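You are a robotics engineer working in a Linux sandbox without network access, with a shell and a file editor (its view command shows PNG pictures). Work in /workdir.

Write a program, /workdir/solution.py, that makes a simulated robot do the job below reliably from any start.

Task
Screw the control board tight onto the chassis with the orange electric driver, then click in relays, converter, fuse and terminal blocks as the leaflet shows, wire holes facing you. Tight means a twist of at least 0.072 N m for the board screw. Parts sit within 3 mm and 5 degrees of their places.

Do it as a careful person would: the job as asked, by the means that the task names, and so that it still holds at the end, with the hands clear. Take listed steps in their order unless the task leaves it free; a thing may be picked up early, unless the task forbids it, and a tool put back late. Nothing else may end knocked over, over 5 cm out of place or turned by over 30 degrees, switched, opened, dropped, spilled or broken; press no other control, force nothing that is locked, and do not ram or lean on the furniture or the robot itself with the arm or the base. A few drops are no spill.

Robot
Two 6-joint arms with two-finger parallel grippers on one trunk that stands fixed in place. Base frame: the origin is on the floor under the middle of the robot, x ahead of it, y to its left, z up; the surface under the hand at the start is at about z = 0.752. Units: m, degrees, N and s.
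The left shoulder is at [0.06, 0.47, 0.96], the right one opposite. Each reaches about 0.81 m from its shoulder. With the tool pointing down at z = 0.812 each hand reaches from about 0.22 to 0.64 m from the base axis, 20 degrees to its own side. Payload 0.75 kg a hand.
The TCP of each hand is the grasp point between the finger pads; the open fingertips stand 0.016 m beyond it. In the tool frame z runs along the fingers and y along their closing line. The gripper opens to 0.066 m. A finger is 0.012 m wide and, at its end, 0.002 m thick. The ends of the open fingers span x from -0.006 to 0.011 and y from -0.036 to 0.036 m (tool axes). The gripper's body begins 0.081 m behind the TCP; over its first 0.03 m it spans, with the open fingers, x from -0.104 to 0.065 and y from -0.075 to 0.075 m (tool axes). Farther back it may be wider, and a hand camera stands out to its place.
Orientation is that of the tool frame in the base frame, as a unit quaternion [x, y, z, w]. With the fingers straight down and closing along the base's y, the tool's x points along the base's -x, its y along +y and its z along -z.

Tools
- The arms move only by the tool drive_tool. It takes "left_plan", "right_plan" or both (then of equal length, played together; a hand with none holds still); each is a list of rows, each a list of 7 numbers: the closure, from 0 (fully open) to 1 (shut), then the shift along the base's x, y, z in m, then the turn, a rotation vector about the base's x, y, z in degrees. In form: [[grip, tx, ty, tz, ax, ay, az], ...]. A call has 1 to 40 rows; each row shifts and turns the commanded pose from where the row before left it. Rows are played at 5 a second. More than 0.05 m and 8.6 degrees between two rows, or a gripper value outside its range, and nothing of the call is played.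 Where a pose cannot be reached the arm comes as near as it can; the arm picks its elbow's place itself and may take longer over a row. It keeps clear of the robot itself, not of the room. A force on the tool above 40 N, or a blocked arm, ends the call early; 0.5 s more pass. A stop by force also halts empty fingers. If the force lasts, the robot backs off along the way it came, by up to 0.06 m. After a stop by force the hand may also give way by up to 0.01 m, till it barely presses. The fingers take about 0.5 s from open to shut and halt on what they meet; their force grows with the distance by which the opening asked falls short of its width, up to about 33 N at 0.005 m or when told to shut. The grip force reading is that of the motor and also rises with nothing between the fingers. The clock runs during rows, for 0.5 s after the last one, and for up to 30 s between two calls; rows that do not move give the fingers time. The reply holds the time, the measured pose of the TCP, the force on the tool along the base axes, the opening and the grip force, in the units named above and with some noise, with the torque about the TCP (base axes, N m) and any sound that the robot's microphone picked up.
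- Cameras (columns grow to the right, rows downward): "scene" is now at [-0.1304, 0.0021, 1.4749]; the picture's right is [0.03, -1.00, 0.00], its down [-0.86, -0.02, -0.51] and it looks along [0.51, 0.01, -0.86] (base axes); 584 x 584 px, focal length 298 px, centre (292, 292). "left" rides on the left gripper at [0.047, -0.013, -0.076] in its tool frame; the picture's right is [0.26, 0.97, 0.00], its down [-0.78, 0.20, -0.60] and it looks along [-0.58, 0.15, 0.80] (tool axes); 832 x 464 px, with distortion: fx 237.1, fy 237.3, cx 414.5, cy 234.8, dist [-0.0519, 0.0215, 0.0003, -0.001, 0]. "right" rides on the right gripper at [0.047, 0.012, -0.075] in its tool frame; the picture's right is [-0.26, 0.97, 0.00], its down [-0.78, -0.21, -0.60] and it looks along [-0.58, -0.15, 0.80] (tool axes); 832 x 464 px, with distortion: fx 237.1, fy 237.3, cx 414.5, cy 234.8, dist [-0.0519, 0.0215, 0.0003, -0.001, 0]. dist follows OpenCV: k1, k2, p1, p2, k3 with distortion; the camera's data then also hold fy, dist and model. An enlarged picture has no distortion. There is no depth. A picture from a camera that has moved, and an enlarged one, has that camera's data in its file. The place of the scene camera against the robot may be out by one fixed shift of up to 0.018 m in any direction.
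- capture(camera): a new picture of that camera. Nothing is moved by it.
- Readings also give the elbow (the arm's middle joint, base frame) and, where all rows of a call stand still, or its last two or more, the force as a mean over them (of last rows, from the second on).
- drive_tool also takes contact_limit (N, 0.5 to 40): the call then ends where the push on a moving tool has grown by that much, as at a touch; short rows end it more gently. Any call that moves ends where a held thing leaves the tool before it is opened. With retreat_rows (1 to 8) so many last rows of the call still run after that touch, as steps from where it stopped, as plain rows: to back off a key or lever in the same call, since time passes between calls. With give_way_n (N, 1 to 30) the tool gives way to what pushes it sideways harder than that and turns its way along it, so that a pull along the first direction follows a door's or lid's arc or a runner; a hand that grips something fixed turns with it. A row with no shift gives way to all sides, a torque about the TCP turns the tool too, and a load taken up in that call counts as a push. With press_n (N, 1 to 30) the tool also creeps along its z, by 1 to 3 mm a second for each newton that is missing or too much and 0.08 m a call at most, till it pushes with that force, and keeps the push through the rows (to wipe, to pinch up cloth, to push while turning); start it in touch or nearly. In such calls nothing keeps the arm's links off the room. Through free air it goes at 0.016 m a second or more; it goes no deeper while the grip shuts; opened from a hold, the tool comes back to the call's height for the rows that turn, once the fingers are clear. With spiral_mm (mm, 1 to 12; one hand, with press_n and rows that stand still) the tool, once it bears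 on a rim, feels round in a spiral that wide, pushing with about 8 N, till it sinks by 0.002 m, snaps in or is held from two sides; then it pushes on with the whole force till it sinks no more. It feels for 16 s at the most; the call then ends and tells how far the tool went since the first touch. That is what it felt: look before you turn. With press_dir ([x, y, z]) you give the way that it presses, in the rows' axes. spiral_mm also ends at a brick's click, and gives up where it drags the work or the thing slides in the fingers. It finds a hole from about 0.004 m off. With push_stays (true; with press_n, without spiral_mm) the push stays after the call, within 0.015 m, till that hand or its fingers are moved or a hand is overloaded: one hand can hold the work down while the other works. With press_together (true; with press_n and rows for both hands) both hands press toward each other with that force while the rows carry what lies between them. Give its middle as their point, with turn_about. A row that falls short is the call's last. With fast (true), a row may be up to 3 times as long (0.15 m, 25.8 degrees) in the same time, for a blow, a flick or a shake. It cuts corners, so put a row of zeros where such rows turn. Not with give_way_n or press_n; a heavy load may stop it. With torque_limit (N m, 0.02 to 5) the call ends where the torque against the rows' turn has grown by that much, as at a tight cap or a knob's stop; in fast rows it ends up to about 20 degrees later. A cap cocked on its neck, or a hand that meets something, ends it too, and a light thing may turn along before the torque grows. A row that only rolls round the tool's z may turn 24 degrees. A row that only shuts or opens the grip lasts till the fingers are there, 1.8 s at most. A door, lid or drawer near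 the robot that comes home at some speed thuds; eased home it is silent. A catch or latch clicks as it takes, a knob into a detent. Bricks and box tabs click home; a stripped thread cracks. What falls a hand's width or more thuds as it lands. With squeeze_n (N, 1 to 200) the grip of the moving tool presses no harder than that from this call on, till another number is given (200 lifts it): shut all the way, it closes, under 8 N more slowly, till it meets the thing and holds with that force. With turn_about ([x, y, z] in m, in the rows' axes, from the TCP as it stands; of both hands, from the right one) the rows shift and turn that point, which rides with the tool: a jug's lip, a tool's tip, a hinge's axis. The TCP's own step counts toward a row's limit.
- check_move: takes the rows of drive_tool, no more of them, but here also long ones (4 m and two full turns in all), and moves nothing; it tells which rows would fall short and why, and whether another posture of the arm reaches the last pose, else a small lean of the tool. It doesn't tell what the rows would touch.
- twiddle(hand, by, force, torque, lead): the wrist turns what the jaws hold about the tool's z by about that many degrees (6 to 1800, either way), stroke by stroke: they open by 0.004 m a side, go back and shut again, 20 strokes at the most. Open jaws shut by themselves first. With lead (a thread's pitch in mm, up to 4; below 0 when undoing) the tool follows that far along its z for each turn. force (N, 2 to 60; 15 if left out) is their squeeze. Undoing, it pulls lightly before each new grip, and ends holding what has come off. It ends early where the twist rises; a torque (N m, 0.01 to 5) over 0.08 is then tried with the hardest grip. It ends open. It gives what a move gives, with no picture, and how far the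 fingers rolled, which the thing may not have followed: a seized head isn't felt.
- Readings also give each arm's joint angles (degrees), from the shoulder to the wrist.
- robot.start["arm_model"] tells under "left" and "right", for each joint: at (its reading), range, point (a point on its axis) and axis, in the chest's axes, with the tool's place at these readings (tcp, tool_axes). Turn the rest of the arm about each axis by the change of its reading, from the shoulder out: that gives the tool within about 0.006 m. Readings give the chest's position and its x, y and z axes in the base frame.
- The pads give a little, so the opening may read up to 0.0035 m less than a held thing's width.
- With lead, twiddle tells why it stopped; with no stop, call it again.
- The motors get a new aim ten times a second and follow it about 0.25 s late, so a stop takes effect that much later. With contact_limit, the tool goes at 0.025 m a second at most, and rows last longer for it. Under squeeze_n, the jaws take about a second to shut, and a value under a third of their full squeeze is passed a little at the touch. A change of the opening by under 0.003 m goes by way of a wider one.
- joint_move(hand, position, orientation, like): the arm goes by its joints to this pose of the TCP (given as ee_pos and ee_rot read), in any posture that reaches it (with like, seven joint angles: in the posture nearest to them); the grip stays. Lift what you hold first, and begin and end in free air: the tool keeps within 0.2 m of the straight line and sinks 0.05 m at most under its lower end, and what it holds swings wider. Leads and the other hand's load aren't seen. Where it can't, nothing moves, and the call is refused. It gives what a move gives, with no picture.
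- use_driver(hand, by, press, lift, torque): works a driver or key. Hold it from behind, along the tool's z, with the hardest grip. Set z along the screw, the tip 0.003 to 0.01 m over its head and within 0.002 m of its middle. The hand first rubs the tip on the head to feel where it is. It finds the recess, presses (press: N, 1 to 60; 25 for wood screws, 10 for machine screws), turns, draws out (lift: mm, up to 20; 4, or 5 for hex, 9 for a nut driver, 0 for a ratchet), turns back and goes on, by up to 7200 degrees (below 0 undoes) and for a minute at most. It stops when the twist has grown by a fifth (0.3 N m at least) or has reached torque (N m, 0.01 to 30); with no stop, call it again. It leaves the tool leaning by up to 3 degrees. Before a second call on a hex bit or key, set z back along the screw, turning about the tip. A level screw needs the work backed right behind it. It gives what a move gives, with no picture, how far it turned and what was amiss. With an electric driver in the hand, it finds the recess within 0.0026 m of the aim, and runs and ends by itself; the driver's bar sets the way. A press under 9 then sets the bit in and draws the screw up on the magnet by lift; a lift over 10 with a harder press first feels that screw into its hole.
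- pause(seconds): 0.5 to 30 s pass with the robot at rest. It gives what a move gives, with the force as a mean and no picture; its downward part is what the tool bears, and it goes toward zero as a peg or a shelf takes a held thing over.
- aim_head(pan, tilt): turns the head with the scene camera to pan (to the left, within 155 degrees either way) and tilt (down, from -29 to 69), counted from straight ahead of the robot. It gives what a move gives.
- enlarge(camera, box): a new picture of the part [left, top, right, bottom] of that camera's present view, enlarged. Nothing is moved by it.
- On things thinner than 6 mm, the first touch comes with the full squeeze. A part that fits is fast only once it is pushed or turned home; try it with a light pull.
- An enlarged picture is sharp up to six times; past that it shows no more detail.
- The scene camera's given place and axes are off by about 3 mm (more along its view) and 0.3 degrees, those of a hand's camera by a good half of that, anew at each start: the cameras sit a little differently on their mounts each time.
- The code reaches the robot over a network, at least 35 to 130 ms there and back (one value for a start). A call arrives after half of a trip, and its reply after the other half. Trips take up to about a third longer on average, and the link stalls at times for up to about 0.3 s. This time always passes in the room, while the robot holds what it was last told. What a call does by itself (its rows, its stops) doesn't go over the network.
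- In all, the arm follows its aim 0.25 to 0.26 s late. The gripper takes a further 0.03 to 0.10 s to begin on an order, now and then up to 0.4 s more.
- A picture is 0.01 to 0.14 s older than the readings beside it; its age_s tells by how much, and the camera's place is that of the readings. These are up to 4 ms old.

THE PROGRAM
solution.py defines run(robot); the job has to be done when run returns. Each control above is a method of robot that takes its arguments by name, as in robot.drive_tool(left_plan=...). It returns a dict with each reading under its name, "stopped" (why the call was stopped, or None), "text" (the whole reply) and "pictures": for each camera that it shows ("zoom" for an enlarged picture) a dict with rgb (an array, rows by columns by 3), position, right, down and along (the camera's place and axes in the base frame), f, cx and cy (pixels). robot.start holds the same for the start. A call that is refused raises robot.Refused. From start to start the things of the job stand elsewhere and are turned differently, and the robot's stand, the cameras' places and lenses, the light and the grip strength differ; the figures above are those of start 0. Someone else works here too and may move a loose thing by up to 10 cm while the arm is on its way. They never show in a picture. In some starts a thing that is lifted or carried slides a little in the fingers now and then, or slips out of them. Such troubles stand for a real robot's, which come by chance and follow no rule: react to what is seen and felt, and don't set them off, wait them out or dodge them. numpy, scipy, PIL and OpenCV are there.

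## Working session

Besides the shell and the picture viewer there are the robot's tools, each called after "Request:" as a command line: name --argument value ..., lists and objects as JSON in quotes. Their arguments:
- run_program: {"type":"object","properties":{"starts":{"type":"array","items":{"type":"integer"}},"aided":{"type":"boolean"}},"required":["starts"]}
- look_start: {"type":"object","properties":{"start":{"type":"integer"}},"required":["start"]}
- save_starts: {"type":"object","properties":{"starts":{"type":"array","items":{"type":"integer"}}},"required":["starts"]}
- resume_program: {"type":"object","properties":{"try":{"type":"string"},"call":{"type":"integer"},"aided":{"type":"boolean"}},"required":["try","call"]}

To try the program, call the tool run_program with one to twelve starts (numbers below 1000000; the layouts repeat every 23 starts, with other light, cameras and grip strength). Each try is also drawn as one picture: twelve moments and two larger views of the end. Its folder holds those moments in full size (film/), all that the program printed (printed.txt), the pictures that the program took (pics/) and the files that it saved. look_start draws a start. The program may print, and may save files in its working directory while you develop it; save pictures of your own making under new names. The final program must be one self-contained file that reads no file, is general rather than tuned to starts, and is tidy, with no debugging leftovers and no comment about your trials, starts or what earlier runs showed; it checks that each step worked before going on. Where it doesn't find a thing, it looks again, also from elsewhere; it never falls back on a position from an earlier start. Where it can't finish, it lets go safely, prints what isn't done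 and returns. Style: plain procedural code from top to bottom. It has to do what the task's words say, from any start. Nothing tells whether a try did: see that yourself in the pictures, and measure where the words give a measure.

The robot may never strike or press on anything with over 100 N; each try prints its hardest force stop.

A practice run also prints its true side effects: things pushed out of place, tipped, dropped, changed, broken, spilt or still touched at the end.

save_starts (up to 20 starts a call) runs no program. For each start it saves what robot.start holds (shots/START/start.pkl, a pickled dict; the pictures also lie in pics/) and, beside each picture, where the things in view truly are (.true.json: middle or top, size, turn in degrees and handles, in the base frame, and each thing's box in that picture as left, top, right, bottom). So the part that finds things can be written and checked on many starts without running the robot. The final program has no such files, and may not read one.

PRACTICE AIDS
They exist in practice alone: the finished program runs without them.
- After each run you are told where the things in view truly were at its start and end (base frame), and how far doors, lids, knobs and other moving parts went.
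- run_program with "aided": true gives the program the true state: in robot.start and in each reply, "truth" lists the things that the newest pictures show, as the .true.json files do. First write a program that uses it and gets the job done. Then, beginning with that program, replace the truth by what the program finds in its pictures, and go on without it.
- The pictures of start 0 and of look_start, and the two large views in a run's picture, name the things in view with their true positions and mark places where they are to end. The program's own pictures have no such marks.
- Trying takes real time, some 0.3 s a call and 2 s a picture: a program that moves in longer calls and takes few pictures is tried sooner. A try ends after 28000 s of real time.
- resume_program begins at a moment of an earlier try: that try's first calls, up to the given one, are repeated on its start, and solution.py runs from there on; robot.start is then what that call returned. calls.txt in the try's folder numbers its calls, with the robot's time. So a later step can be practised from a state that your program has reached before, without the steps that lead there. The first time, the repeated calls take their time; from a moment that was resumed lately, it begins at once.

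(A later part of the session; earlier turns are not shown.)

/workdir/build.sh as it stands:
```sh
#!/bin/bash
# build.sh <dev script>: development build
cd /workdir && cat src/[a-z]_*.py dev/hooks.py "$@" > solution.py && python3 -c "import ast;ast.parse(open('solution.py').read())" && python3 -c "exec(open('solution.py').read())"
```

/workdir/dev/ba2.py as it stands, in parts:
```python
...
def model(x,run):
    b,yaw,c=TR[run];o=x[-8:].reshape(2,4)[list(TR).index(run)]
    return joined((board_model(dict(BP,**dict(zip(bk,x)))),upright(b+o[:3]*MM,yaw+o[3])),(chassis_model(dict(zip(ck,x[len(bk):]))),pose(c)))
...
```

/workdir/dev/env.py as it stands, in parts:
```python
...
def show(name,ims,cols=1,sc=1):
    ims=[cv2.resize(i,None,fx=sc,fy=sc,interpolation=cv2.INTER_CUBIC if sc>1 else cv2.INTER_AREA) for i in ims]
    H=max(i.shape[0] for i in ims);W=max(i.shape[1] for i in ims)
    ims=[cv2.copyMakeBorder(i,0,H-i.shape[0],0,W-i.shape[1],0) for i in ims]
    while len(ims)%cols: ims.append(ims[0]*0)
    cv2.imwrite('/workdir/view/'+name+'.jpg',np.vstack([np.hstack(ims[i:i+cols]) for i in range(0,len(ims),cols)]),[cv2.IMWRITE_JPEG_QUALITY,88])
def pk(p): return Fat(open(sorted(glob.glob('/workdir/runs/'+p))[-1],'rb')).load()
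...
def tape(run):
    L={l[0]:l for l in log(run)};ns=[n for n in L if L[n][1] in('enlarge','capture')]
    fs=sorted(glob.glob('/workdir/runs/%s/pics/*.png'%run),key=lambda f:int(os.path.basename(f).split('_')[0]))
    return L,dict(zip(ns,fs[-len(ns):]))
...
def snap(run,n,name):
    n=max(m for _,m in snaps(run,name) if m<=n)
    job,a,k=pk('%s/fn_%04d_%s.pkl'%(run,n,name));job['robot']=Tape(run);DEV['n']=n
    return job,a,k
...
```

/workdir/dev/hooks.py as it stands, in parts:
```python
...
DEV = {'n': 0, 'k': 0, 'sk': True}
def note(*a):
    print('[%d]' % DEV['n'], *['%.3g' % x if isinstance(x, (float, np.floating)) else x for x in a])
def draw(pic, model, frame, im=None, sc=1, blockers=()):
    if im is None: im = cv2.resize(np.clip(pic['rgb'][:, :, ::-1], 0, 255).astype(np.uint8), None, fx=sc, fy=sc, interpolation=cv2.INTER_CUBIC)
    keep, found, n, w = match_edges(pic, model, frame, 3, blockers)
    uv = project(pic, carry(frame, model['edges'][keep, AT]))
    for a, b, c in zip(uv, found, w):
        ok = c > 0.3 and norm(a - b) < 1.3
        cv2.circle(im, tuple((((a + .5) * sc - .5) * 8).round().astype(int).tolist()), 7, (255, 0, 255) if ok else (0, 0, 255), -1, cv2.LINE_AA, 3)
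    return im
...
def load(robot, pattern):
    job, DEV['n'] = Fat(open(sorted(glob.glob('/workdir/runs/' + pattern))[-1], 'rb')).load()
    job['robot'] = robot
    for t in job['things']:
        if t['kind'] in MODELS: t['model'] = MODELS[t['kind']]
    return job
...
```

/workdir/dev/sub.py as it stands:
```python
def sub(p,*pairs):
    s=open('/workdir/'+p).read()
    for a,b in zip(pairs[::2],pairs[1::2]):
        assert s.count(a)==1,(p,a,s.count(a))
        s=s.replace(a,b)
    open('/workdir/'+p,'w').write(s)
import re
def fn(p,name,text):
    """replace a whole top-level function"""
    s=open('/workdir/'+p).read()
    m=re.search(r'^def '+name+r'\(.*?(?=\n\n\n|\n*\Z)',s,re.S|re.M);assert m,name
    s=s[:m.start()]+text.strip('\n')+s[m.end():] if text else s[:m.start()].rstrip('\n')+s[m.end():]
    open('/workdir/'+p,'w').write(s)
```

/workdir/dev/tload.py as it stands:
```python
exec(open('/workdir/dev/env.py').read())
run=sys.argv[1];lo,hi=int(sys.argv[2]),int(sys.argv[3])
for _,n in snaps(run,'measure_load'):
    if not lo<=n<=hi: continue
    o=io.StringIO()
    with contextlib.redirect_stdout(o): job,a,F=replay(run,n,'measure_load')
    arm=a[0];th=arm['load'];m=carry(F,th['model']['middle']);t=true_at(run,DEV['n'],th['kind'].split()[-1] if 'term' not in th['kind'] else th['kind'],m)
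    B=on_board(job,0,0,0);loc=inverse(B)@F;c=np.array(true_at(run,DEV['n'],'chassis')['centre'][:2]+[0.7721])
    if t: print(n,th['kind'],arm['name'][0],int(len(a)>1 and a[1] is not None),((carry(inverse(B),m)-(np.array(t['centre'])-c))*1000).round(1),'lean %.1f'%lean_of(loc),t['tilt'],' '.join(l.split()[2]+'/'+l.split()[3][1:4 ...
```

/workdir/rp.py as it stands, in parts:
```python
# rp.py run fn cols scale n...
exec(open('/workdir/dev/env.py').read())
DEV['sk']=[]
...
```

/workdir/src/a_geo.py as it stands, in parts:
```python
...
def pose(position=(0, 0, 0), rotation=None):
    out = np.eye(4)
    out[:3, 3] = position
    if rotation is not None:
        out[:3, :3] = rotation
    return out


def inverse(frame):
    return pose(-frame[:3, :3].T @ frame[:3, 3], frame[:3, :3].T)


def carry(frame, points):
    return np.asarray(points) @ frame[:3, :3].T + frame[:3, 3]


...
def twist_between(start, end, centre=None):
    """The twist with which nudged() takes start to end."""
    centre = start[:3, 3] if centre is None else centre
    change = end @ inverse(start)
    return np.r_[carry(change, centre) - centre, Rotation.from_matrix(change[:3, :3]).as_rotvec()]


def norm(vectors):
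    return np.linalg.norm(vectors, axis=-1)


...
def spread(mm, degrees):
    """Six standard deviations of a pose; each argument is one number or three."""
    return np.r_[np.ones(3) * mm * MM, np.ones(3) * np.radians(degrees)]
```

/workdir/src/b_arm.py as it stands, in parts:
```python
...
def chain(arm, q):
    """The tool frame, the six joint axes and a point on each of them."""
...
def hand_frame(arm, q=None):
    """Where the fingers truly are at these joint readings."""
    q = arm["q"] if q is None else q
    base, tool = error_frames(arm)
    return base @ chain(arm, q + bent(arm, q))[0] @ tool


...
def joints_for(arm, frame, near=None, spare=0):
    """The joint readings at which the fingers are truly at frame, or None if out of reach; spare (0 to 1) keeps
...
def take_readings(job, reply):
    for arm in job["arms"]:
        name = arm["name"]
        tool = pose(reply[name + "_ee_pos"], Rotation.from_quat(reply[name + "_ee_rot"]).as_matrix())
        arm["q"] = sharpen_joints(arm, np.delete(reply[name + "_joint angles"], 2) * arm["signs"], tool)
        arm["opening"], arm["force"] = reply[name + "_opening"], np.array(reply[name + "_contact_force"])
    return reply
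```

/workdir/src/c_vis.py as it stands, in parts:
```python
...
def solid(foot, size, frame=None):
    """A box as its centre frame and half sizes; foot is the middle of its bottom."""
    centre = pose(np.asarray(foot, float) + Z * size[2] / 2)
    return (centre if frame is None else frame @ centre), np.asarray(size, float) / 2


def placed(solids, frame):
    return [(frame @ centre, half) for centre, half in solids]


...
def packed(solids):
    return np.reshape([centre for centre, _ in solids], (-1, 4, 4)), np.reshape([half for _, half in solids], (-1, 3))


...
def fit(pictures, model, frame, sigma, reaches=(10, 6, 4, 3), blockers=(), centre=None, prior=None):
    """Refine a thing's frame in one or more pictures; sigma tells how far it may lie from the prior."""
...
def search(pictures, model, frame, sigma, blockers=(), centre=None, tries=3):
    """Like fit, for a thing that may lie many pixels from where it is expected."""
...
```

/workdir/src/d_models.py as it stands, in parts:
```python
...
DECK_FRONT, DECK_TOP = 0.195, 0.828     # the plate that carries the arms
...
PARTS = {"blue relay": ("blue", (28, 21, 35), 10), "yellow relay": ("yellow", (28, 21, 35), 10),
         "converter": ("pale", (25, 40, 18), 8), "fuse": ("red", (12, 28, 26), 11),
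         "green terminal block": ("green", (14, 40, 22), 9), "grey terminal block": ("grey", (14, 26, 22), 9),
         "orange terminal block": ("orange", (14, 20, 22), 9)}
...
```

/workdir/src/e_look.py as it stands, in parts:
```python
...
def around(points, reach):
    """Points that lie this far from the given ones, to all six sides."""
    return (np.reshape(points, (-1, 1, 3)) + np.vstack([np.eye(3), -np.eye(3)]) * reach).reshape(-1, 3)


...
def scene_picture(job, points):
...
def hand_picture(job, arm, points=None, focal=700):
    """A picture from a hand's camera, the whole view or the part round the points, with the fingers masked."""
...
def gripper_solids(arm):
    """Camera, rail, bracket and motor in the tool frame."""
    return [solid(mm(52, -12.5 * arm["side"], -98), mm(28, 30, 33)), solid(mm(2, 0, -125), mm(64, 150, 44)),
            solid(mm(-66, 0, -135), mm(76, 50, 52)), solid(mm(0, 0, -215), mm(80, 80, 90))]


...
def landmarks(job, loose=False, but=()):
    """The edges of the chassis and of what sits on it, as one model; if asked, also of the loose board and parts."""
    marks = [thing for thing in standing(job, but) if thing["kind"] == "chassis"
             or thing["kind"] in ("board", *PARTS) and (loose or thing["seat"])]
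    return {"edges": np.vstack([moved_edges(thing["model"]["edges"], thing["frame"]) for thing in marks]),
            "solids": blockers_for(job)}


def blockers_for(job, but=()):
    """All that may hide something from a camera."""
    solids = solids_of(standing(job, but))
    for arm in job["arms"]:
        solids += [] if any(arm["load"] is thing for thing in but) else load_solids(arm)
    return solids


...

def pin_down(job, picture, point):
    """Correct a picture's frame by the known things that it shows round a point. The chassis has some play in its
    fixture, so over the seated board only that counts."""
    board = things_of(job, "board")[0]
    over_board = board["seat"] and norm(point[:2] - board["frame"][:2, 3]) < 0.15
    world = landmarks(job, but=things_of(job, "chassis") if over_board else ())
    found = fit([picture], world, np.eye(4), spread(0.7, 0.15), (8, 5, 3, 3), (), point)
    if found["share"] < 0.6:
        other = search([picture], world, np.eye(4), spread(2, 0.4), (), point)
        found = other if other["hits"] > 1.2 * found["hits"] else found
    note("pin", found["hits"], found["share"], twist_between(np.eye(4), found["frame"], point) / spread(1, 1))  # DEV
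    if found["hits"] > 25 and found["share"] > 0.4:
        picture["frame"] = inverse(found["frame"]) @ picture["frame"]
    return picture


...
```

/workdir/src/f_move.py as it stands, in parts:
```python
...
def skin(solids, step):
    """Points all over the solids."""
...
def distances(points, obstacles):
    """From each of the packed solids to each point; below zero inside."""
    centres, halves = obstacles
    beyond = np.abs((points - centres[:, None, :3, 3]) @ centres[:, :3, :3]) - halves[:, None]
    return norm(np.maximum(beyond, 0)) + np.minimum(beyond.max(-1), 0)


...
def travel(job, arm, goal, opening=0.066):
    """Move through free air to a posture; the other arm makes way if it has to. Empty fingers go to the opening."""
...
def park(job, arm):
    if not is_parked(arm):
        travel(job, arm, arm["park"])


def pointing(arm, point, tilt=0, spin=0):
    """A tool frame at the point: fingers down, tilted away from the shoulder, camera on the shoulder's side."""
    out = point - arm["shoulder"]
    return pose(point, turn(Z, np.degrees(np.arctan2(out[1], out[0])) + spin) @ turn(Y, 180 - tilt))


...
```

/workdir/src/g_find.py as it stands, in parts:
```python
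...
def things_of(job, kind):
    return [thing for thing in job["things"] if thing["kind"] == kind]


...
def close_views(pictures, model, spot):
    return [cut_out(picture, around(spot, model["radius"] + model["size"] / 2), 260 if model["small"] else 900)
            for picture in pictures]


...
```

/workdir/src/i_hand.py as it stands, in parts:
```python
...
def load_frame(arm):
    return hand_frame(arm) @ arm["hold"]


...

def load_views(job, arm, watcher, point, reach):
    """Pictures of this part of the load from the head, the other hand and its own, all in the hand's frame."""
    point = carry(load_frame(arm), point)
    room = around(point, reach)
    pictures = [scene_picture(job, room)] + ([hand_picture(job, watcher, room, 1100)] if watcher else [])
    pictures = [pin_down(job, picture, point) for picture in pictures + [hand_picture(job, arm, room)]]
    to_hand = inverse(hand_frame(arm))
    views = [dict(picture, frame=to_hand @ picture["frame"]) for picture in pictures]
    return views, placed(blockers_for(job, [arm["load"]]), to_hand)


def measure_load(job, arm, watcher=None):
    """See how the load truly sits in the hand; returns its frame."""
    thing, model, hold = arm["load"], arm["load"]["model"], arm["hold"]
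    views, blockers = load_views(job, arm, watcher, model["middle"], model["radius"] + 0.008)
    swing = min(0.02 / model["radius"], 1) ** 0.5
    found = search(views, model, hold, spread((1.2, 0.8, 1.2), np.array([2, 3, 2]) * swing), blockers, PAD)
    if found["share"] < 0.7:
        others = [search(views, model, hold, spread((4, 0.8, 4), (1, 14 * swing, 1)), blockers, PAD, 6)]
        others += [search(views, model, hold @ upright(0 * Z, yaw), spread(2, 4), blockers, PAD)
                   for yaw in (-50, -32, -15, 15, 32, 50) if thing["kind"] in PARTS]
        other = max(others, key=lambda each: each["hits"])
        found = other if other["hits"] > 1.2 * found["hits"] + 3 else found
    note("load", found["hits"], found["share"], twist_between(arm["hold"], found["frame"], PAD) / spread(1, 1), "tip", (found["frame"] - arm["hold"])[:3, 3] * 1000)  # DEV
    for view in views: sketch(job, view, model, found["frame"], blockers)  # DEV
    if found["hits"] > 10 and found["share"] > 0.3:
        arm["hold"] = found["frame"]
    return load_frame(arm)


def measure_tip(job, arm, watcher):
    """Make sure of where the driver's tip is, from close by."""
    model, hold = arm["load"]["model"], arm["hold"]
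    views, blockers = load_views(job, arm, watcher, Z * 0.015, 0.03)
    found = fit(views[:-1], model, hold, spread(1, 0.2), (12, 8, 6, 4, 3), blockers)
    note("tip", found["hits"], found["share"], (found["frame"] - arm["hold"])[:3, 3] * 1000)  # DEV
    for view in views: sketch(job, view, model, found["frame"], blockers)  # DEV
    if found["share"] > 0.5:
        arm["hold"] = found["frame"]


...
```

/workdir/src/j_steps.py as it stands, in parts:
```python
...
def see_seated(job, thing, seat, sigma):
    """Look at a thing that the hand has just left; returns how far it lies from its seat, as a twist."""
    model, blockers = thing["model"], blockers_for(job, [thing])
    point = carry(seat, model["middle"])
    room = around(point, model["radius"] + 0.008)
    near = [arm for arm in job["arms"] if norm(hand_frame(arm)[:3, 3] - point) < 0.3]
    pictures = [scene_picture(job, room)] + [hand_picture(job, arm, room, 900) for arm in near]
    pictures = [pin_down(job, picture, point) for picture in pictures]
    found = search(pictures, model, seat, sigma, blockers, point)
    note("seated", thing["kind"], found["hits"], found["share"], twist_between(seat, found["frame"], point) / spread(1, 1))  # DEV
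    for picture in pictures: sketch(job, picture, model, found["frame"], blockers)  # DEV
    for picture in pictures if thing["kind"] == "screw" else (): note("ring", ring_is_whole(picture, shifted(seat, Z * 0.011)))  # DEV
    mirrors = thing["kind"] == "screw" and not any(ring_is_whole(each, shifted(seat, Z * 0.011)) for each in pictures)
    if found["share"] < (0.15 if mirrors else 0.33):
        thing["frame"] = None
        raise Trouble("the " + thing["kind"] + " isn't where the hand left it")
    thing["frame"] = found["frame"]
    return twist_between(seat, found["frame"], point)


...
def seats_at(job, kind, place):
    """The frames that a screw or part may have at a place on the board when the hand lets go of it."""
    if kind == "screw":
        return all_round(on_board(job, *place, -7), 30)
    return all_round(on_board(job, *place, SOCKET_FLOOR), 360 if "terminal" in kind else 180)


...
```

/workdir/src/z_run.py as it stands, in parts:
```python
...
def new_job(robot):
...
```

View /workdir/view/a.jpg

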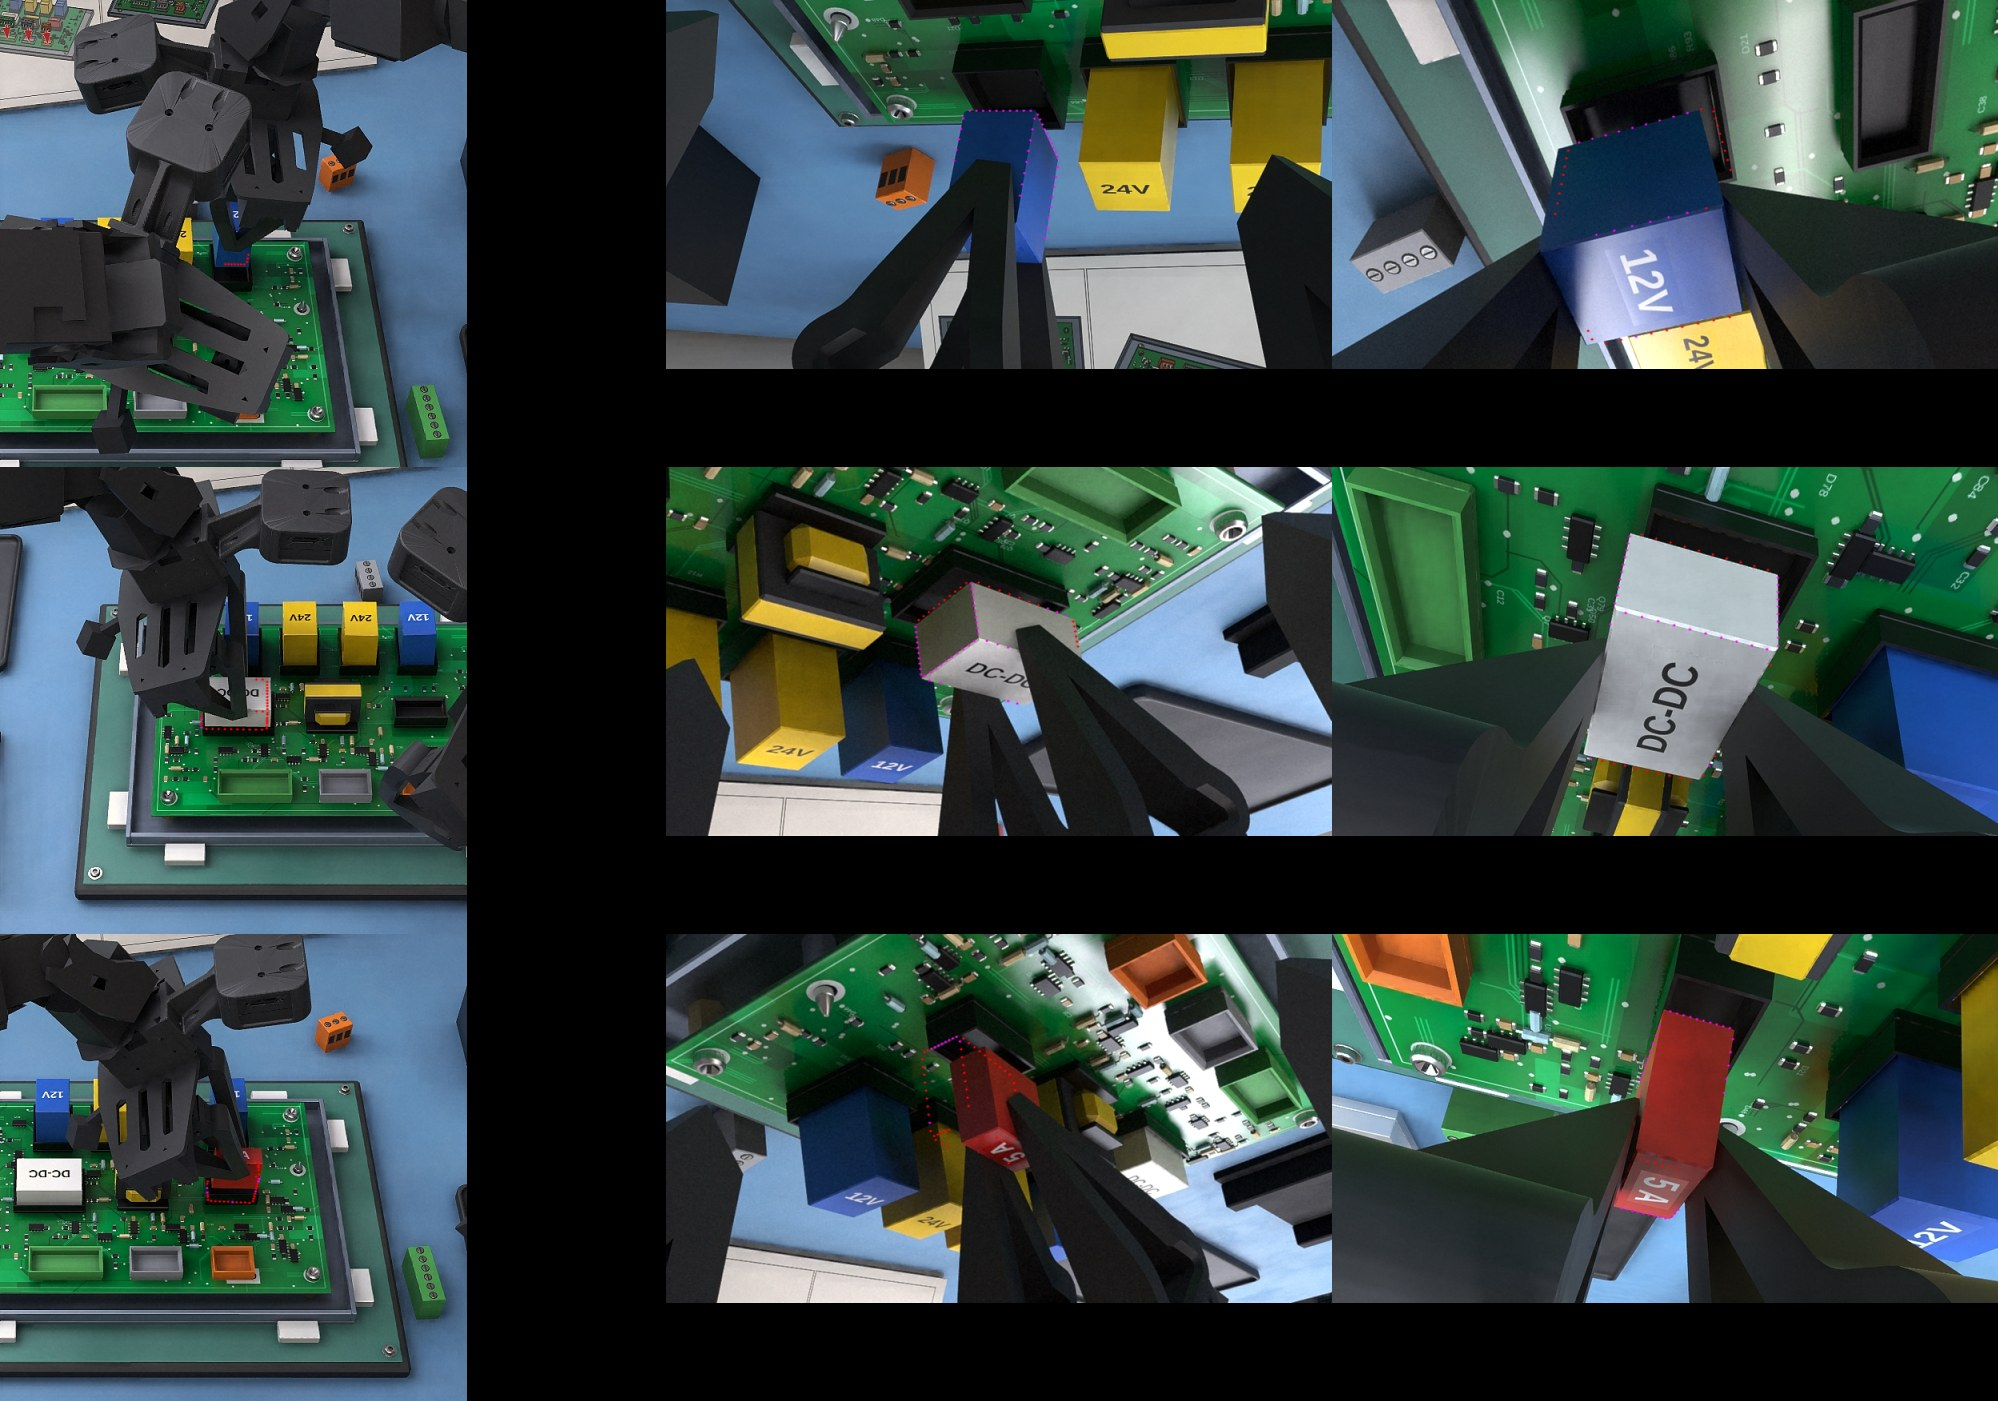

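```bash
cd /workdir && ls runs/022_start0 | grep -v -E "^(sk_|fn_|job_)" ; grep -E "drive |tight|heard" runs/022_start0/out.txt | sed -E 's/ +/ /g' | head -70; cat runs/022_start0/printed.txt | cut -c1-400 | tail -30
```

```text
calls.txt
film
film.png
log2.pkl
out.txt
pics
printed.txt
solution.py
survey_0507.jpg
survey_0659.jpg
survey_0673.jpg
survey_0927.jpg
survey_0936.jpg
survey_0945.jpg
survey_0954.jpg
survey_0963.jpg
[197] STEP 9 tighten the screw at (-63, -100)
[224] drive 5.29 [0.13, -0.04, 0.03]
[225] drive 4.68 [0.35, -0.3, -0.05]
[226] drive 4.32 [0.13, 0.04, 0.05]
[227] drive 3.83 [0.44, -0.34, -0.05]
[228] drive 3.42 [-0.26, 0.28, 0.08]
[229] drive 3.13 [0.37, -0.37, -0.05]
[230] drive 2.7 [0.42, -0.11, 0.08]
[231] drive 2.48 [0.44, -0.24, 0.0]
[232] drive 1.71 [0.1, 0.03, 0.03]
[233] drive 1.41 [0.28, -0.23, 0.04]
[234] drive 0.871 [0.5, -0.17, 0.01]
[235] drive -0.324 [0.06, -0.17, 0.01]
[236] drive -0.421 [0.24, -0.33, 0.06]
[237] drive -0.372 [0.25, -0.04, 0.16]
The screw at (-63, -100) is tight: it twists back with 0.14 N m.
[238] STEP 10 tighten the screw at (63, -100)
[258] drive 5.49 [-0.14, -0.29, -0.03]
[259] drive 4.24 [-0.25, 0.4, -0.02]
[260] drive 3.08 [0.05, -0.44, -0.05]
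[261] drive 2.59 [-0.22, 0.23, -0.08]
[262] drive 1.63 [0.03, -0.32, 0.02]
[263] drive 1.38 [-0.07, -0.1, -0.07]
[264] drive 0.705 [0.13, -0.46, 0.03]
[265] drive 0.483 [0.13, -0.31, 0.03]
[266] drive 0.0333 [-0.12, -0.34, 0.0]
[267] drive -0.116 [-0.03, 0.01, 0.33]
The screw at (63, -100) is tight: it twists back with 0.33 N m.
[268] STEP 11 tighten the screw at (-63, 100)
[288] drive 5.52 [-0.35, 0.08, 0.07]
[289] drive 4.94 [-0.39, 0.15, 0.05]
[290] drive 4.49 [0.3, -0.11, 0.04]
[291] drive 3.86 [0.31, -0.17, 0.07]
[292] drive 3.34 [0.5, -0.14, -0.01]
[293] drive 3.19 [0.07, -0.08, 0.02]
[294] drive 2.43 [-0.16, 0.06, 0.01]
[295] drive 1.98 [0.06, -0.06, 0.02]
[296] drive 1.32 [0.48, -0.12, 0.03]
[297] drive 0.193 [-0.15, 0.01, 0.15]
[298] drive -0.0468 [-0.28, 0.25, 0.38]
The screw at (-63, 100) is tight: it twists back with 0.35 N m.
[299] STEP 12 tighten the screw at (63, 100)
[319] drive 5.75 [0.35, -0.3, -0.04]
[320] drive 5.52 [-0.18, 0.05, 0.0]
[321] drive 5.22 [-0.03, -0.02, 0.02]
[322] drive 4.83 [0.31, -0.35, 0.03]
[323] drive 4.22 [-0.31, 0.29, 0.04]
[324] drive 3.74 [0.42, -0.33, -0.02]
[325] drive 3.53 [0.41, -0.29, 0.02]
[326] drive 2.64 [0.39, -0.3, 0.0]
[327] drive 1.98 [0.28, -0.27, 0.01]
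[328] drive 1.44 [-0.33, 0.13, -0.01]
[329] drive 0.918 [0.37, -0.31, 0.02]
[330] drive -0.199 [0.28, -0.18, 0.28]
[331] drive -0.34 [0.08, -0.08, 0.0]
The screw at (63, 100) is tight: it twists back with 0.27 N m.
 # 396 drive_tool {'heard': 'snap'}
 # 540 drive_tool {'heard': 'snap'}
 # 692 drive_tool {'heard': 'snap'}
 # 753 drive_tool {'heard': 'snap'}
 # 784 drive_tool {'heard': 'snap'}
done 19 of 23
While trying to click in the yellow relay at (48.3, 19): the yellow relay doesn't go in
While trying to click in the yellow relay at (48.3, -19): the yellow relay doesn't go in
While trying to click in the yellow relay at (48.3, -19): the yellow relay isn't where it was seen
While trying to click in the fuse at (-1.8, -55.3): the fuse doesn't go in
While trying to click in the fuse at (-1.8, -55.3): no hand can bring it to its place
While trying to click in the fuse at (-1.8, -55.3): no hand can bring it to its place
While trying to click in the fuse at (-1.8, -55.3): no hand can bring it to its place
While trying to click in the fuse at (-1.8, -55.3): no hand can bring it to its place
```

```bash
cd /workdir && cat > dev/e16.py <<'E'

def run(robot):
    job = new_job(robot); out = []
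    arm = job['arms'][0]
    park(job, job['arms'][1])
    travel(job, arm, joints_for(arm, pointing(arm, np.array([0.4, 0.2, 1.03]))))
    start = chain(arm, arm['aim'])[0]
    rng = np.random.default_rng(1)
    while len(out) < 420:
        p = np.array([rng.uniform(0.22, 0.42), rng.uniform(-0.15, 0.55), rng.choice([0.755, 0.77, 0.8, 0.9])])
        fr = pointing(arm, p, rng.uniform(-20, 60), rng.uniform(-110, 110))
        q = joints_for(arm, fr, spare=1)
        if q is None: continue
        mid = pose((0.42, 0.2, 0.9), fr[:3, :3])
        rows = [twist_between(start, fr)]
        r = robot.check_move(left_plan=[[0.0, *tw[:3].tolist(), *np.degrees(tw[3:]).tolist()] for tw in rows])
        out.append((fr, q, r['text']))
    pickle.dump(out, open('probe.pkl', 'wb'))
E
./build.sh dev/e16.py; grep -n "body" runs/022_start0/out.txt | head -3 | cut -c1-400
```

```text
884:   # 905 drive_tool {'oor': ["left hand out of reach, approached as far as the arm can: row 12 (row 12: the arm would meet the robot's body; short by 0.021 m and 3.0 degrees)"]}
886:   # 906 drive_tool {'oor': ["left hand out of reach, approached as far as the arm can: row 1 (row 1: the arm would meet the robot's body; short by 0.003 m and 0.0 degrees)"]}
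892:   # 910 drive_tool {'oor': ["left hand out of reach, approached as far as the arm can: row 1 (row 1: the arm would meet the robot's body; short by 0.003 m and 1.0 degrees)"]}
```

Request:
run_program --starts '[0]' --aided true

```text
start 0: the program ran to its end; ended at 38 s after 424 calls; force stops 0; side effects: none; picture: runs/024_start0/film.png
truly, at the start (base frame, m): control board middle [0.374, 0.239, 0.775], turned -86.0 degrees; board screw middle [0.487, -0.31, 0.75], turned 18.0 degrees; board screw middle [0.313, -0.168, 0.75], turned 0.0 degrees; board screw middle [0.329, -0.235, 0.75], turned 98.0 degrees; board screw middle [0.499, -0.431, 0.75], turned 150.0 degrees; blue relay middle [0.425, 0.432, 0.757], turned 49.0 degrees; yellow relay middle [0.588, 0.327, 0.761], turned -63.0 degrees; yellow relay middle [0.499, 0.501, 0.757], turned -95.0 degrees; blue relay middle [0.273, -0.005, 0.757], turned 63.0 degrees; white converter middle [0.594, 0.108, 0.749], turned 131.0 degrees; red fuse carrier middle [0.702, 0.248, 0.753], turned -32.0 degrees; grey terminal block middle [0.561, -0.081, 0.751], turned -171.0 degrees; green terminal block middle [0.376, -0.221, 0.751], turned 4.0 degrees; orange terminal block middle [0.589, -0.192, 0.751], turned -65.0 degrees; control chassis middle [0.43, -0.05, 0.765], turned -90.0 degrees; electric cross screwdriver middle [0.574, -0.338, 0.899], turned -90.0 degrees
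truly, at the end (base frame, m): control board middle [0.374, 0.239, 0.775], turned -86.0 degrees; board screw middle [0.487, -0.31, 0.75], turned 18.0 degrees; board screw middle [0.313, -0.168, 0.75], turned 0.0 degrees; board screw middle [0.329, -0.235, 0.75], turned 98.0 degrees; board screw middle [0.499, -0.431, 0.75], turned 150.0 degrees; blue relay middle [0.425, 0.432, 0.757], turned 49.0 degrees; yellow relay middle [0.588, 0.327, 0.761], turned -63.0 degrees; yellow relay middle [0.499, 0.501, 0.757], turned -95.0 degrees; blue relay middle [0.273, -0.005, 0.757], turned 63.0 degrees; white converter middle [0.594, 0.108, 0.749], turned 131.0 degrees; red fuse carrier middle [0.702, 0.248, 0.753], turned -32.0 degrees; grey terminal block middle [0.561, -0.081, 0.751], turned -171.0 degrees; green terminal block middle [0.376, -0.221, 0.751], turned 4.0 degrees; orange terminal block middle [0.589, -0.192, 0.751], turned -65.0 degrees; relay tray middle [0.55, 0.295, 0.744], turned -89.0 degrees; control chassis middle [0.43, -0.05, 0.765], turned -90.0 degrees
```

```bash
cd /workdir && cat > /tmp/p.py <<'E'
exec(open('/workdir/dev/env.py').read())
import re, collections
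out=pickle.load(open('runs/024_start0/probe.pkl','rb'))
job,_=pk('022_start0/job_*step14.pkl');arm=job['arms'][0]
print(collections.Counter(re.sub(r'[-\d.]+','#',t)[:170] for _,_,t in out).most_common(6))
rows=[]
for fr,q,t in out:
    T,ax,pts=chain(arm,q)
    g=carry(T,skin(gripper_solids(arm),0.02))
    d=distances(g,packed([solid(0*Z,(2*DECK_FRONT,1.3,DECK_TOP))])).min()
    sh=re.search(r'short by ([\d.]+)',t)
    rows.append(('body' in t,*fr[:3,3],*pts[3],d,float(sh.group(1)) if sh else 0,*q))
R=np.array(rows);B=R[R[:,0]>0]
print(len(B));print(B[np.argsort(-B[:,7])][:28].round(3))
print('ok min d',np.sort(R[R[:,0]==0][:,7])[:10].round(3))
E
python3 /tmp/p.py
```

```text
[('every row is in reach', 370), ("left hand would fall short: row # (row #: the arm would meet the robot's body; short by # m and # degrees; no clear posture reaches the last pose from here; it does with ", 35), ("left hand would fall short: row # (row #: the arm can't take that pose from this posture; short by # m and # degrees; another posture of the arm reaches the last pose)", 8), ("left hand would fall short: row # (row #: the arm would meet the robot's body; short by # m and # degrees; no clear posture reaches the last pose from here)", 3), ('left hand would fall short: row # (row #: joint # at its end (# is at the shoulder); short by # m and # degrees; another posture of the arm reaches the last pose)', 2), ("left hand would fall short: row # (row #: the arm can't take that pose from this posture; short by # m and # degrees; no clear posture reaches the last pose from here; it", 1)]
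39
[[   1.      0.22    0.03    0.8     0.23    0.04    1.      0.05    0.01  -68.03   35.14   89.81   -6.04   53.52   74.39]
 [   1.      0.24    0.49    0.8     0.24    0.51    1.      0.05    0.01   10.91   -2.93  154.55  -10.21   31.24  -56.2 ]
 [   1.      0.22    0.31    0.8     0.21    0.29    1.      0.04    0.02  -50.08    3.53  145.56   11.44   33.83   59.76]
 [   1.      0.23    0.16    0.8     0.21    0.19    1.      0.03    0.01  -61.18   14.51  128.15   -2.04   27.65    7.31]
 [   1.      0.22   -0.04    0.8     0.24    0.04    0.98    0.02    0.01  -67.25   36.48   90.64  -21.88   36.06   50.74]
 [   1.      0.23    0.52    0.77    0.25    0.46    0.96    0.01    0.03   -4.26    8.65  155.01   37.44   28.55 -146.9 ]
 [   1.      0.25    0.35    0.76    0.25    0.34    0.95    0.01    0.01  -33.65   13.48  147.3     8.52   20.18 -112.46]
 [   1.      0.23    0.19    0.8     0.17    0.14    0.98    0.01    0.01  -71.59   20.78  120.87   27.76   50.9  -132.25]
 [   1.      0.22   -0.04    0.77    0.21   -0.08    0.96    0.      0.04  -74.33   57.8    52.41    6.01   80.14   28.58]
 [   1.      0.23    0.45    0.77    0.23    0.47    0.97    0.      0.02   -1.05    3.87  158.78  -17.77   16.28   86.87]
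 [   1.      0.24    0.11    0.77    0.22    0.12    0.97   -0.      0.    -66.14   27.91  111.68    7.89   36.72  -56.26]
 [   1.      0.24    0.      0.76    0.23    0.05    0.95   -0.      0.02  -68.56   39.27   93.78   -3.61   33.98   11.66]
 [   1.      0.24    0.11    0.8     0.21    0.27    0.93   -0.      0.01  -52.52   22.89  141.02   37.48  -37.77  -12.48]
 [   1.      0.25    0.53    0.76    0.24    0.56    0.95   -0.01    0.02   25.85   11.32  153.61  -30.46   16.35  -66.62]
 [   1.      0.25    0.41    0.76    0.23    0.47    0.94   -0.01    0.02    0.36   12.18  158.09  -75.02   18.02  148.19]
 [   1.      0.25    0.53    0.77    0.21    0.55    0.96   -0.01    0.     26.32    5.19  158.59  -47.55   13.5   101.21]
 [   1.      0.22    0.11    0.76    0.21    0.12    0.95   -0.01    0.02  -66.4    29.85  111.94    2.11   36.77  -42.52]
 [   1.      0.24    0.5     0.77    0.21    0.59    0.94   -0.01    0.05   39.57   14.09  153.51  -49.29   36.56  160.87]
 [   1.      0.26    0.02    0.76    0.23    0.09    0.94   -0.01    0.01  -65.27   35.62  103.98   -6.25   18.82   10.96]
 [   1.      0.28    0.01    0.8     0.15    0.05    0.95   -0.01    0.01  -77.55   35.38  102.02   66.52   37.94 -111.13]
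 [   1.      0.25    0.43    0.77    0.25    0.31    0.93   -0.02    0.02  -40.79   22.27  142.05   37.4    50.2  -164.75]
 [   1.      0.27    0.23    0.8     0.14    0.15    0.93   -0.02    0.    -76.18   28.58  124.97   54.98   63.23 -151.94]
 [   1.      0.25    0.15    0.77    0.22    0.28    0.92   -0.02    0.02  -48.42   23.98  142.31   43.62  -31.18  -14.13]
 [   1.      0.22    0.2     0.77    0.27    0.36    0.88   -0.02    0.02  -28.05   33.83  141.89   81.09  -56.97   -5.01]
 [   1.      0.22    0.21    0.8     0.09    0.24    0.95   -0.02    0.03  -81.6    14.92  145.69   87.55   37.36 -149.4 ]
 [   1.      0.25    0.01    0.76    0.21    0.01    0.95   -0.02    0.02  -72.28   43.27   85.1    13.75   48.32  -77.1 ]
 [   1.      0.31    0.04    0.76    0.14    0.03    0.87   -0.03    0.03  -79.51   50.37   91.97   69.69   61.52 -136.07]
 [   1.      0.29    0.06    0.76    0.18    0.16    0.89   -0.03    0.    -68.56   35.08  122.49  -42.02  -27.03   20.79]]
ok min d [-0.02 -0.02 -0.02 -0.02 -0.02 -0.01 -0.01 -0.01 -0.01 -0.01]
```

```bash
cd /workdir && cat >> /tmp/p.py <<'E'
deck=packed([solid(0*Z,(2*DECK_FRONT,1.3,DECK_TOP))])
def dd(q):
    T,ax,pts=chain(arm,q)
    return distances(np.linspace(T[:3,3],pts[3],12),deck).min(), distances(np.linspace(pts[2],pts[3],12),deck).min()
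D=np.array([dd(q) for _,q,_ in out]);b=R[:,0]>0
print('body',np.sort(D[b,0])[::-1][:12]*1000);print('ok',np.sort(D[~b,0])[:30]*1000)
L=tape('022_start0')[0]
for n in (904,905,906,910):
    take_readings(job,L[n][3]) if 'left_ee_pos' in L[n][3] else 0;print(n,arm['q'],np.array(dd(arm['q']))*1000,chain(arm,arm['q'])[0][:3,3],chain(arm,arm['q'])[2][3])
E
python3 /tmp/p.py | tail -7
```

```text
ok min d [-0.02 -0.02 -0.02 -0.02 -0.02 -0.01 -0.01 -0.01 -0.01 -0.01]
body [56.2  54.4  52.69 50.74 48.31 44.93 43.87 43.42 42.41 38.86 38.59 38.38]
ok [14.27 22.23 25.43 28.08 29.52 31.78 32.79 35.87 39.92 40.15 40.15 40.49 41.76 41.79 44.27 44.44 46.37 46.95 49.2  49.57 51.44 51.77 52.73 55.19 55.52 56.17 64.22 64.34 64.47 64.56]
904 [-45.59  12.82 118.75   2.2   12.9   -5.99] [193.83 238.75] [0.39 0.14 0.88] [0.3  0.22 1.04]
905 [-65.86  12.01 144.94 -49.51 -24.51  14.2 ] [ 50.58 136.89] [0.26 0.17 0.82] [0.16 0.25 0.96]
906 [-66.03  12.15 144.96 -50.02 -24.85  14.49] [ 50.17 136.28] [0.26 0.17 0.82] [0.16 0.25 0.96]
910 [-66.03  12.18 144.96 -50.01 -24.86  14.48] [ 50.08 136.17] [0.26 0.17 0.82] [0.16 0.25 0.96]
```

```bash
cd /workdir && cat > /tmp/ed.py <<'E'
import sys; sys.path.insert(0,'/workdir/dev')
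from sub import *
fn('src/e_look.py','pin_down','''
def pinned(job, pictures, point):
    """The pictures with their frames corrected by the known things that they show round a point, without those in
    which that fails. The chassis has some play in its fixture, so over the seated board only that counts."""
    board, good = things_of(job, "board")[0], []
    over_board = board["seat"] and norm(point[:2] - board["frame"][:2, 3]) < 0.15
    world = landmarks(job, but=things_of(job, "chassis") if over_board else ())
    for picture in pictures:
        found = fit([picture], world, np.eye(4), spread(0.7, 0.15), (8, 5, 3, 3), (), point)
        if found["share"] < 0.6:
            other = search([picture], world, np.eye(4), spread(2, 0.4), (), point)
            found = other if other["hits"] > 1.2 * found["hits"] else found
        note("pin", found["hits"], found["share"], twist_between(np.eye(4), found["frame"], point) / spread(1, 1))  # DEV
        if found["hits"] > 25 and found["share"] > 0.45:
            good.append(dict(picture, frame=inverse(found["frame"]) @ picture["frame"]))
        elif found["shown"] < 120:
            good.append(picture)
    return good or pictures
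''')
fn('src/i_hand.py','load_views','''
def load_views(job, arm, cameras, point, reach):
    """Pictures of this part of the load from the head and from these arms' cameras, all in the hand's frame."""
    point = carry(load_frame(arm), point)
    room = around(point, reach)
    pictures = [scene_picture(job, room)]
    pictures += [hand_picture(job, each, room, 700 if each is arm else 1100) for each in cameras if each]
    to_hand = inverse(hand_frame(arm))
    views = [dict(picture, frame=to_hand @ picture["frame"]) for picture in pinned(job, pictures, point)]
    return views, placed(blockers_for(job, [arm["load"]]), to_hand)
''')
sub('src/i_hand.py','''load_views(job, arm, watcher, model["middle"], model["radius"] + 0.008)
''','''load_views(job, arm, (watcher, arm), model["middle"], model["radius"] + 0.008)
    if thing["kind"] in PARTS:
        views = close_views(views, model, carry(hold, model["middle"]))
''','''load_views(job, arm, watcher, Z * 0.015, 0.03)
    found = fit(views[:-1],''','''load_views(job, arm, [watcher], Z * 0.015, 0.03)
    found = fit(views,''')
sub('src/j_steps.py','''    pictures = [scene_picture(job, room)] + [hand_picture(job, arm, room, 900) for arm in near]
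    pictures = [pin_down(job, picture, point) for picture in pictures]
''','''    pictures = pinned(job, [scene_picture(job, room)] + [hand_picture(job, arm, room, 900) for arm in near], point)
    if thing["kind"] in PARTS:
        pictures = close_views(pictures, model, point)
''')
E
python3 /tmp/ed.py; grep -n pin_down src/*.py; python3 dev/tload.py 022_start0 470 900
```

```text
479 yellow relay l 1 [0.5 0.3 1.3] lean 1.6 2 375/.87 155/.83 71/.60 96/.85
486 yellow relay l 0 [ 0.4 -0.   0. ] lean 1.3 3 419/.90 98/.74 59/.92
491 yellow relay l 0 [-1.   0.7  1.1] lean 1.4 2 2/.66 0/ 66/.97
521 yellow relay r 1 [0.4 0.3 0.9] lean 0.2 0 467/.87 205/.85 37/.56 109/.88
533 yellow relay r 1 [ 1.  -0.5  0.9] lean 0.7 0 454/.83 205/.84 36/.55 108/.85
562 yellow relay l 1 [ 1.2 -0.5  0.2] lean 1.3 1 435/.88 104/.71 89/.87 116/.87
570 yellow relay l 1 [ 0.9 -0.6  1. ] lean 0.8 1 434/.87 92/.66 77/.74 119/.91
583 yellow relay l 1 [1.2 0.  0.7] lean 2.0 2 423/.85 95/.66 81/.81 112/.92
596 yellow relay l 1 [ 0.9 -0.8  0.8] lean 1.5 2 418/.84 98/.66 74/.82 111/.91
608 yellow relay l 1 [ 1.1 -0.6  0.5] lean 2.7 3 434/.85 97/.67 69/.71 103/.88
620 yellow relay l 1 [ 0.7 -0.   0.9] lean 0.8 1 437/.83 103/.70 68/.73 107/.89
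631 yellow relay l 1 [ 0.9 -0.7  0.4] lean 0.7 1 443/.83 114/.72 75/.73 101/.86
638 yellow relay l 0 [0.1 0.2 0.3] lean 0.9 1 511/.87 112/.83 68/.97
643 yellow relay l 0 [-1.4 -0.   1.1] lean 2.2 1 3/ 0/ 56/.8
685 yellow relay r 0 [0.9 0.  0.6] lean 1.7 1 406/.84 77/.69 41/.93
711 blue relay l 0 [-0.4 -0.2  0.3] lean 0.4 1 87/.80 7/ 66/
735 blue relay r 1 [-0.9 -0.6  0.9] lean 3.0 0 99/.87 193/.80 55/.66 69/.71
746 blue relay r 1 [-2.1 -0.8  1.9] lean 3.0 1 105/.92 183/.79 40/.63 63/.67
775 converter l 1 [-0.2 -0.1  1.5] lean 1.8 1 330/.81 148/.53 63/.77 110/.71
806 fuse l 1 [ 0.6 -2.5  1.5] lean 5.0 2 325/.85 134/.33 91/.67 46/.59
810 fuse l 1 [ 0.6 -3.7  0.6] lean 4.1 3 361/.91 139/.33 126/.82 44/.56
821 fuse l 1 [ 0.3 -3.5  1.1] lean 2.5 1 315/.87 131/.31 87/.64 47/.61
837 fuse l 1 [ 0.8 -2.   1.9] lean 2.6 3 298/.86 160/.40 89/.66 52/.67
851 fuse l 1 [ 0.6 -1.6  1.5] lean 2.4 3 314/.9 157/.40 91/.68 59/.76
864 fuse l 1 [ 0.5 -1.5  2.6] lean 2.9 4 293/.85 157/.40 86/.65 54/.72
880 fuse l 1 [ 0.8 -3.5  0.8] lean 2.6 2 307/.87 166/.41 90/.66 48/.62
894 fuse l 1 [ 1.1 -1.7  2.1] lean 3.0 5 287/.85 166/.41 90/.68 57/.81
```

```bash
cd /workdir && cat > /tmp/p.py <<'E'
exec(open('/workdir/dev/env.py').read())
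DEV['sk']=[]
for n in (746,775,810):
    job,a,k=snap('022_start0',n,'measure_load')
    for t in job['things']:
        if t['kind'] in PARTS and t['seat']:
            s=min(seats_at(job,t['kind'],t['seat']),key=lambda s:norm(twist_between(s,t['frame'])[3:]))
            if n==810: print(t['kind'],twist_between(s,t['frame'])/spread(1,1))
            t['frame']=s
    arm,w=a
    point=carry(load_frame(arm),arm['load']['model']['middle']);room=around(point,arm['load']['model']['radius']+.008)
    P=[scene_picture(job,room),hand_picture(job,w,room,1100),hand_picture(job,arm,room)]
    world=landmarks(job,but=things_of(job,'chassis'))
    for p in P:
        p=pinned(job,[p],point)[0]
        im=draw(p,world,np.eye(4));DEV['sk'].append(draw(p,arm['load']['model'],load_frame(arm),im))
show('a',DEV['sk'],3,0.8)
E
python3 /tmp/p.py
```

```text
[749] pin 105 0.929 [-0.3   0.92  0.   -0.1  -0.17  0.08]
[749] pin 184 0.79 [ 0.12  0.1  -0.48  0.    0.01 -0.02]
[749] pin 38 0.603 [-0.06 -0.06 -0.44 -0.02 -0.02  0.07]
[778] pin 343 0.825 [-0.09  0.66 -0.54 -0.06 -0.17  0.13]
[778] pin 150 0.549 [ 0.02  1.37 -0.89  0.01 -0.12 -0.11]
[778] pin 59 0.72 [-0.04 -0.24  0.26 -0.04  0.1   0.1 ]
blue relay [-0.06 -0.01  0.07 -2.2   0.22  0.23]
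blue relay [ 0.14  0.14 -0.01 -0.49 -0.16 -0.3 ]
yellow relay [ 0.29 -0.46 -0.1  -0.6  -1.07 -0.21]
yellow relay [ 0.07  0.22 -0.25  0.67  0.1   0.24]
converter [ 0.34 -0.12 -0.29 -0.58 -0.47  0.28]
[813] pin 347 0.87 [ 0.26  0.69 -0.44 -0.01 -0.22  0.14]
[813] pin 128 0.311 [-0.43 -0.74 -0.24 -0.26 -0.11  0.09]
[813] pin 104 0.684 [ 0.24 -1.14  0.73 -0.17 -0.16  0.07]
```

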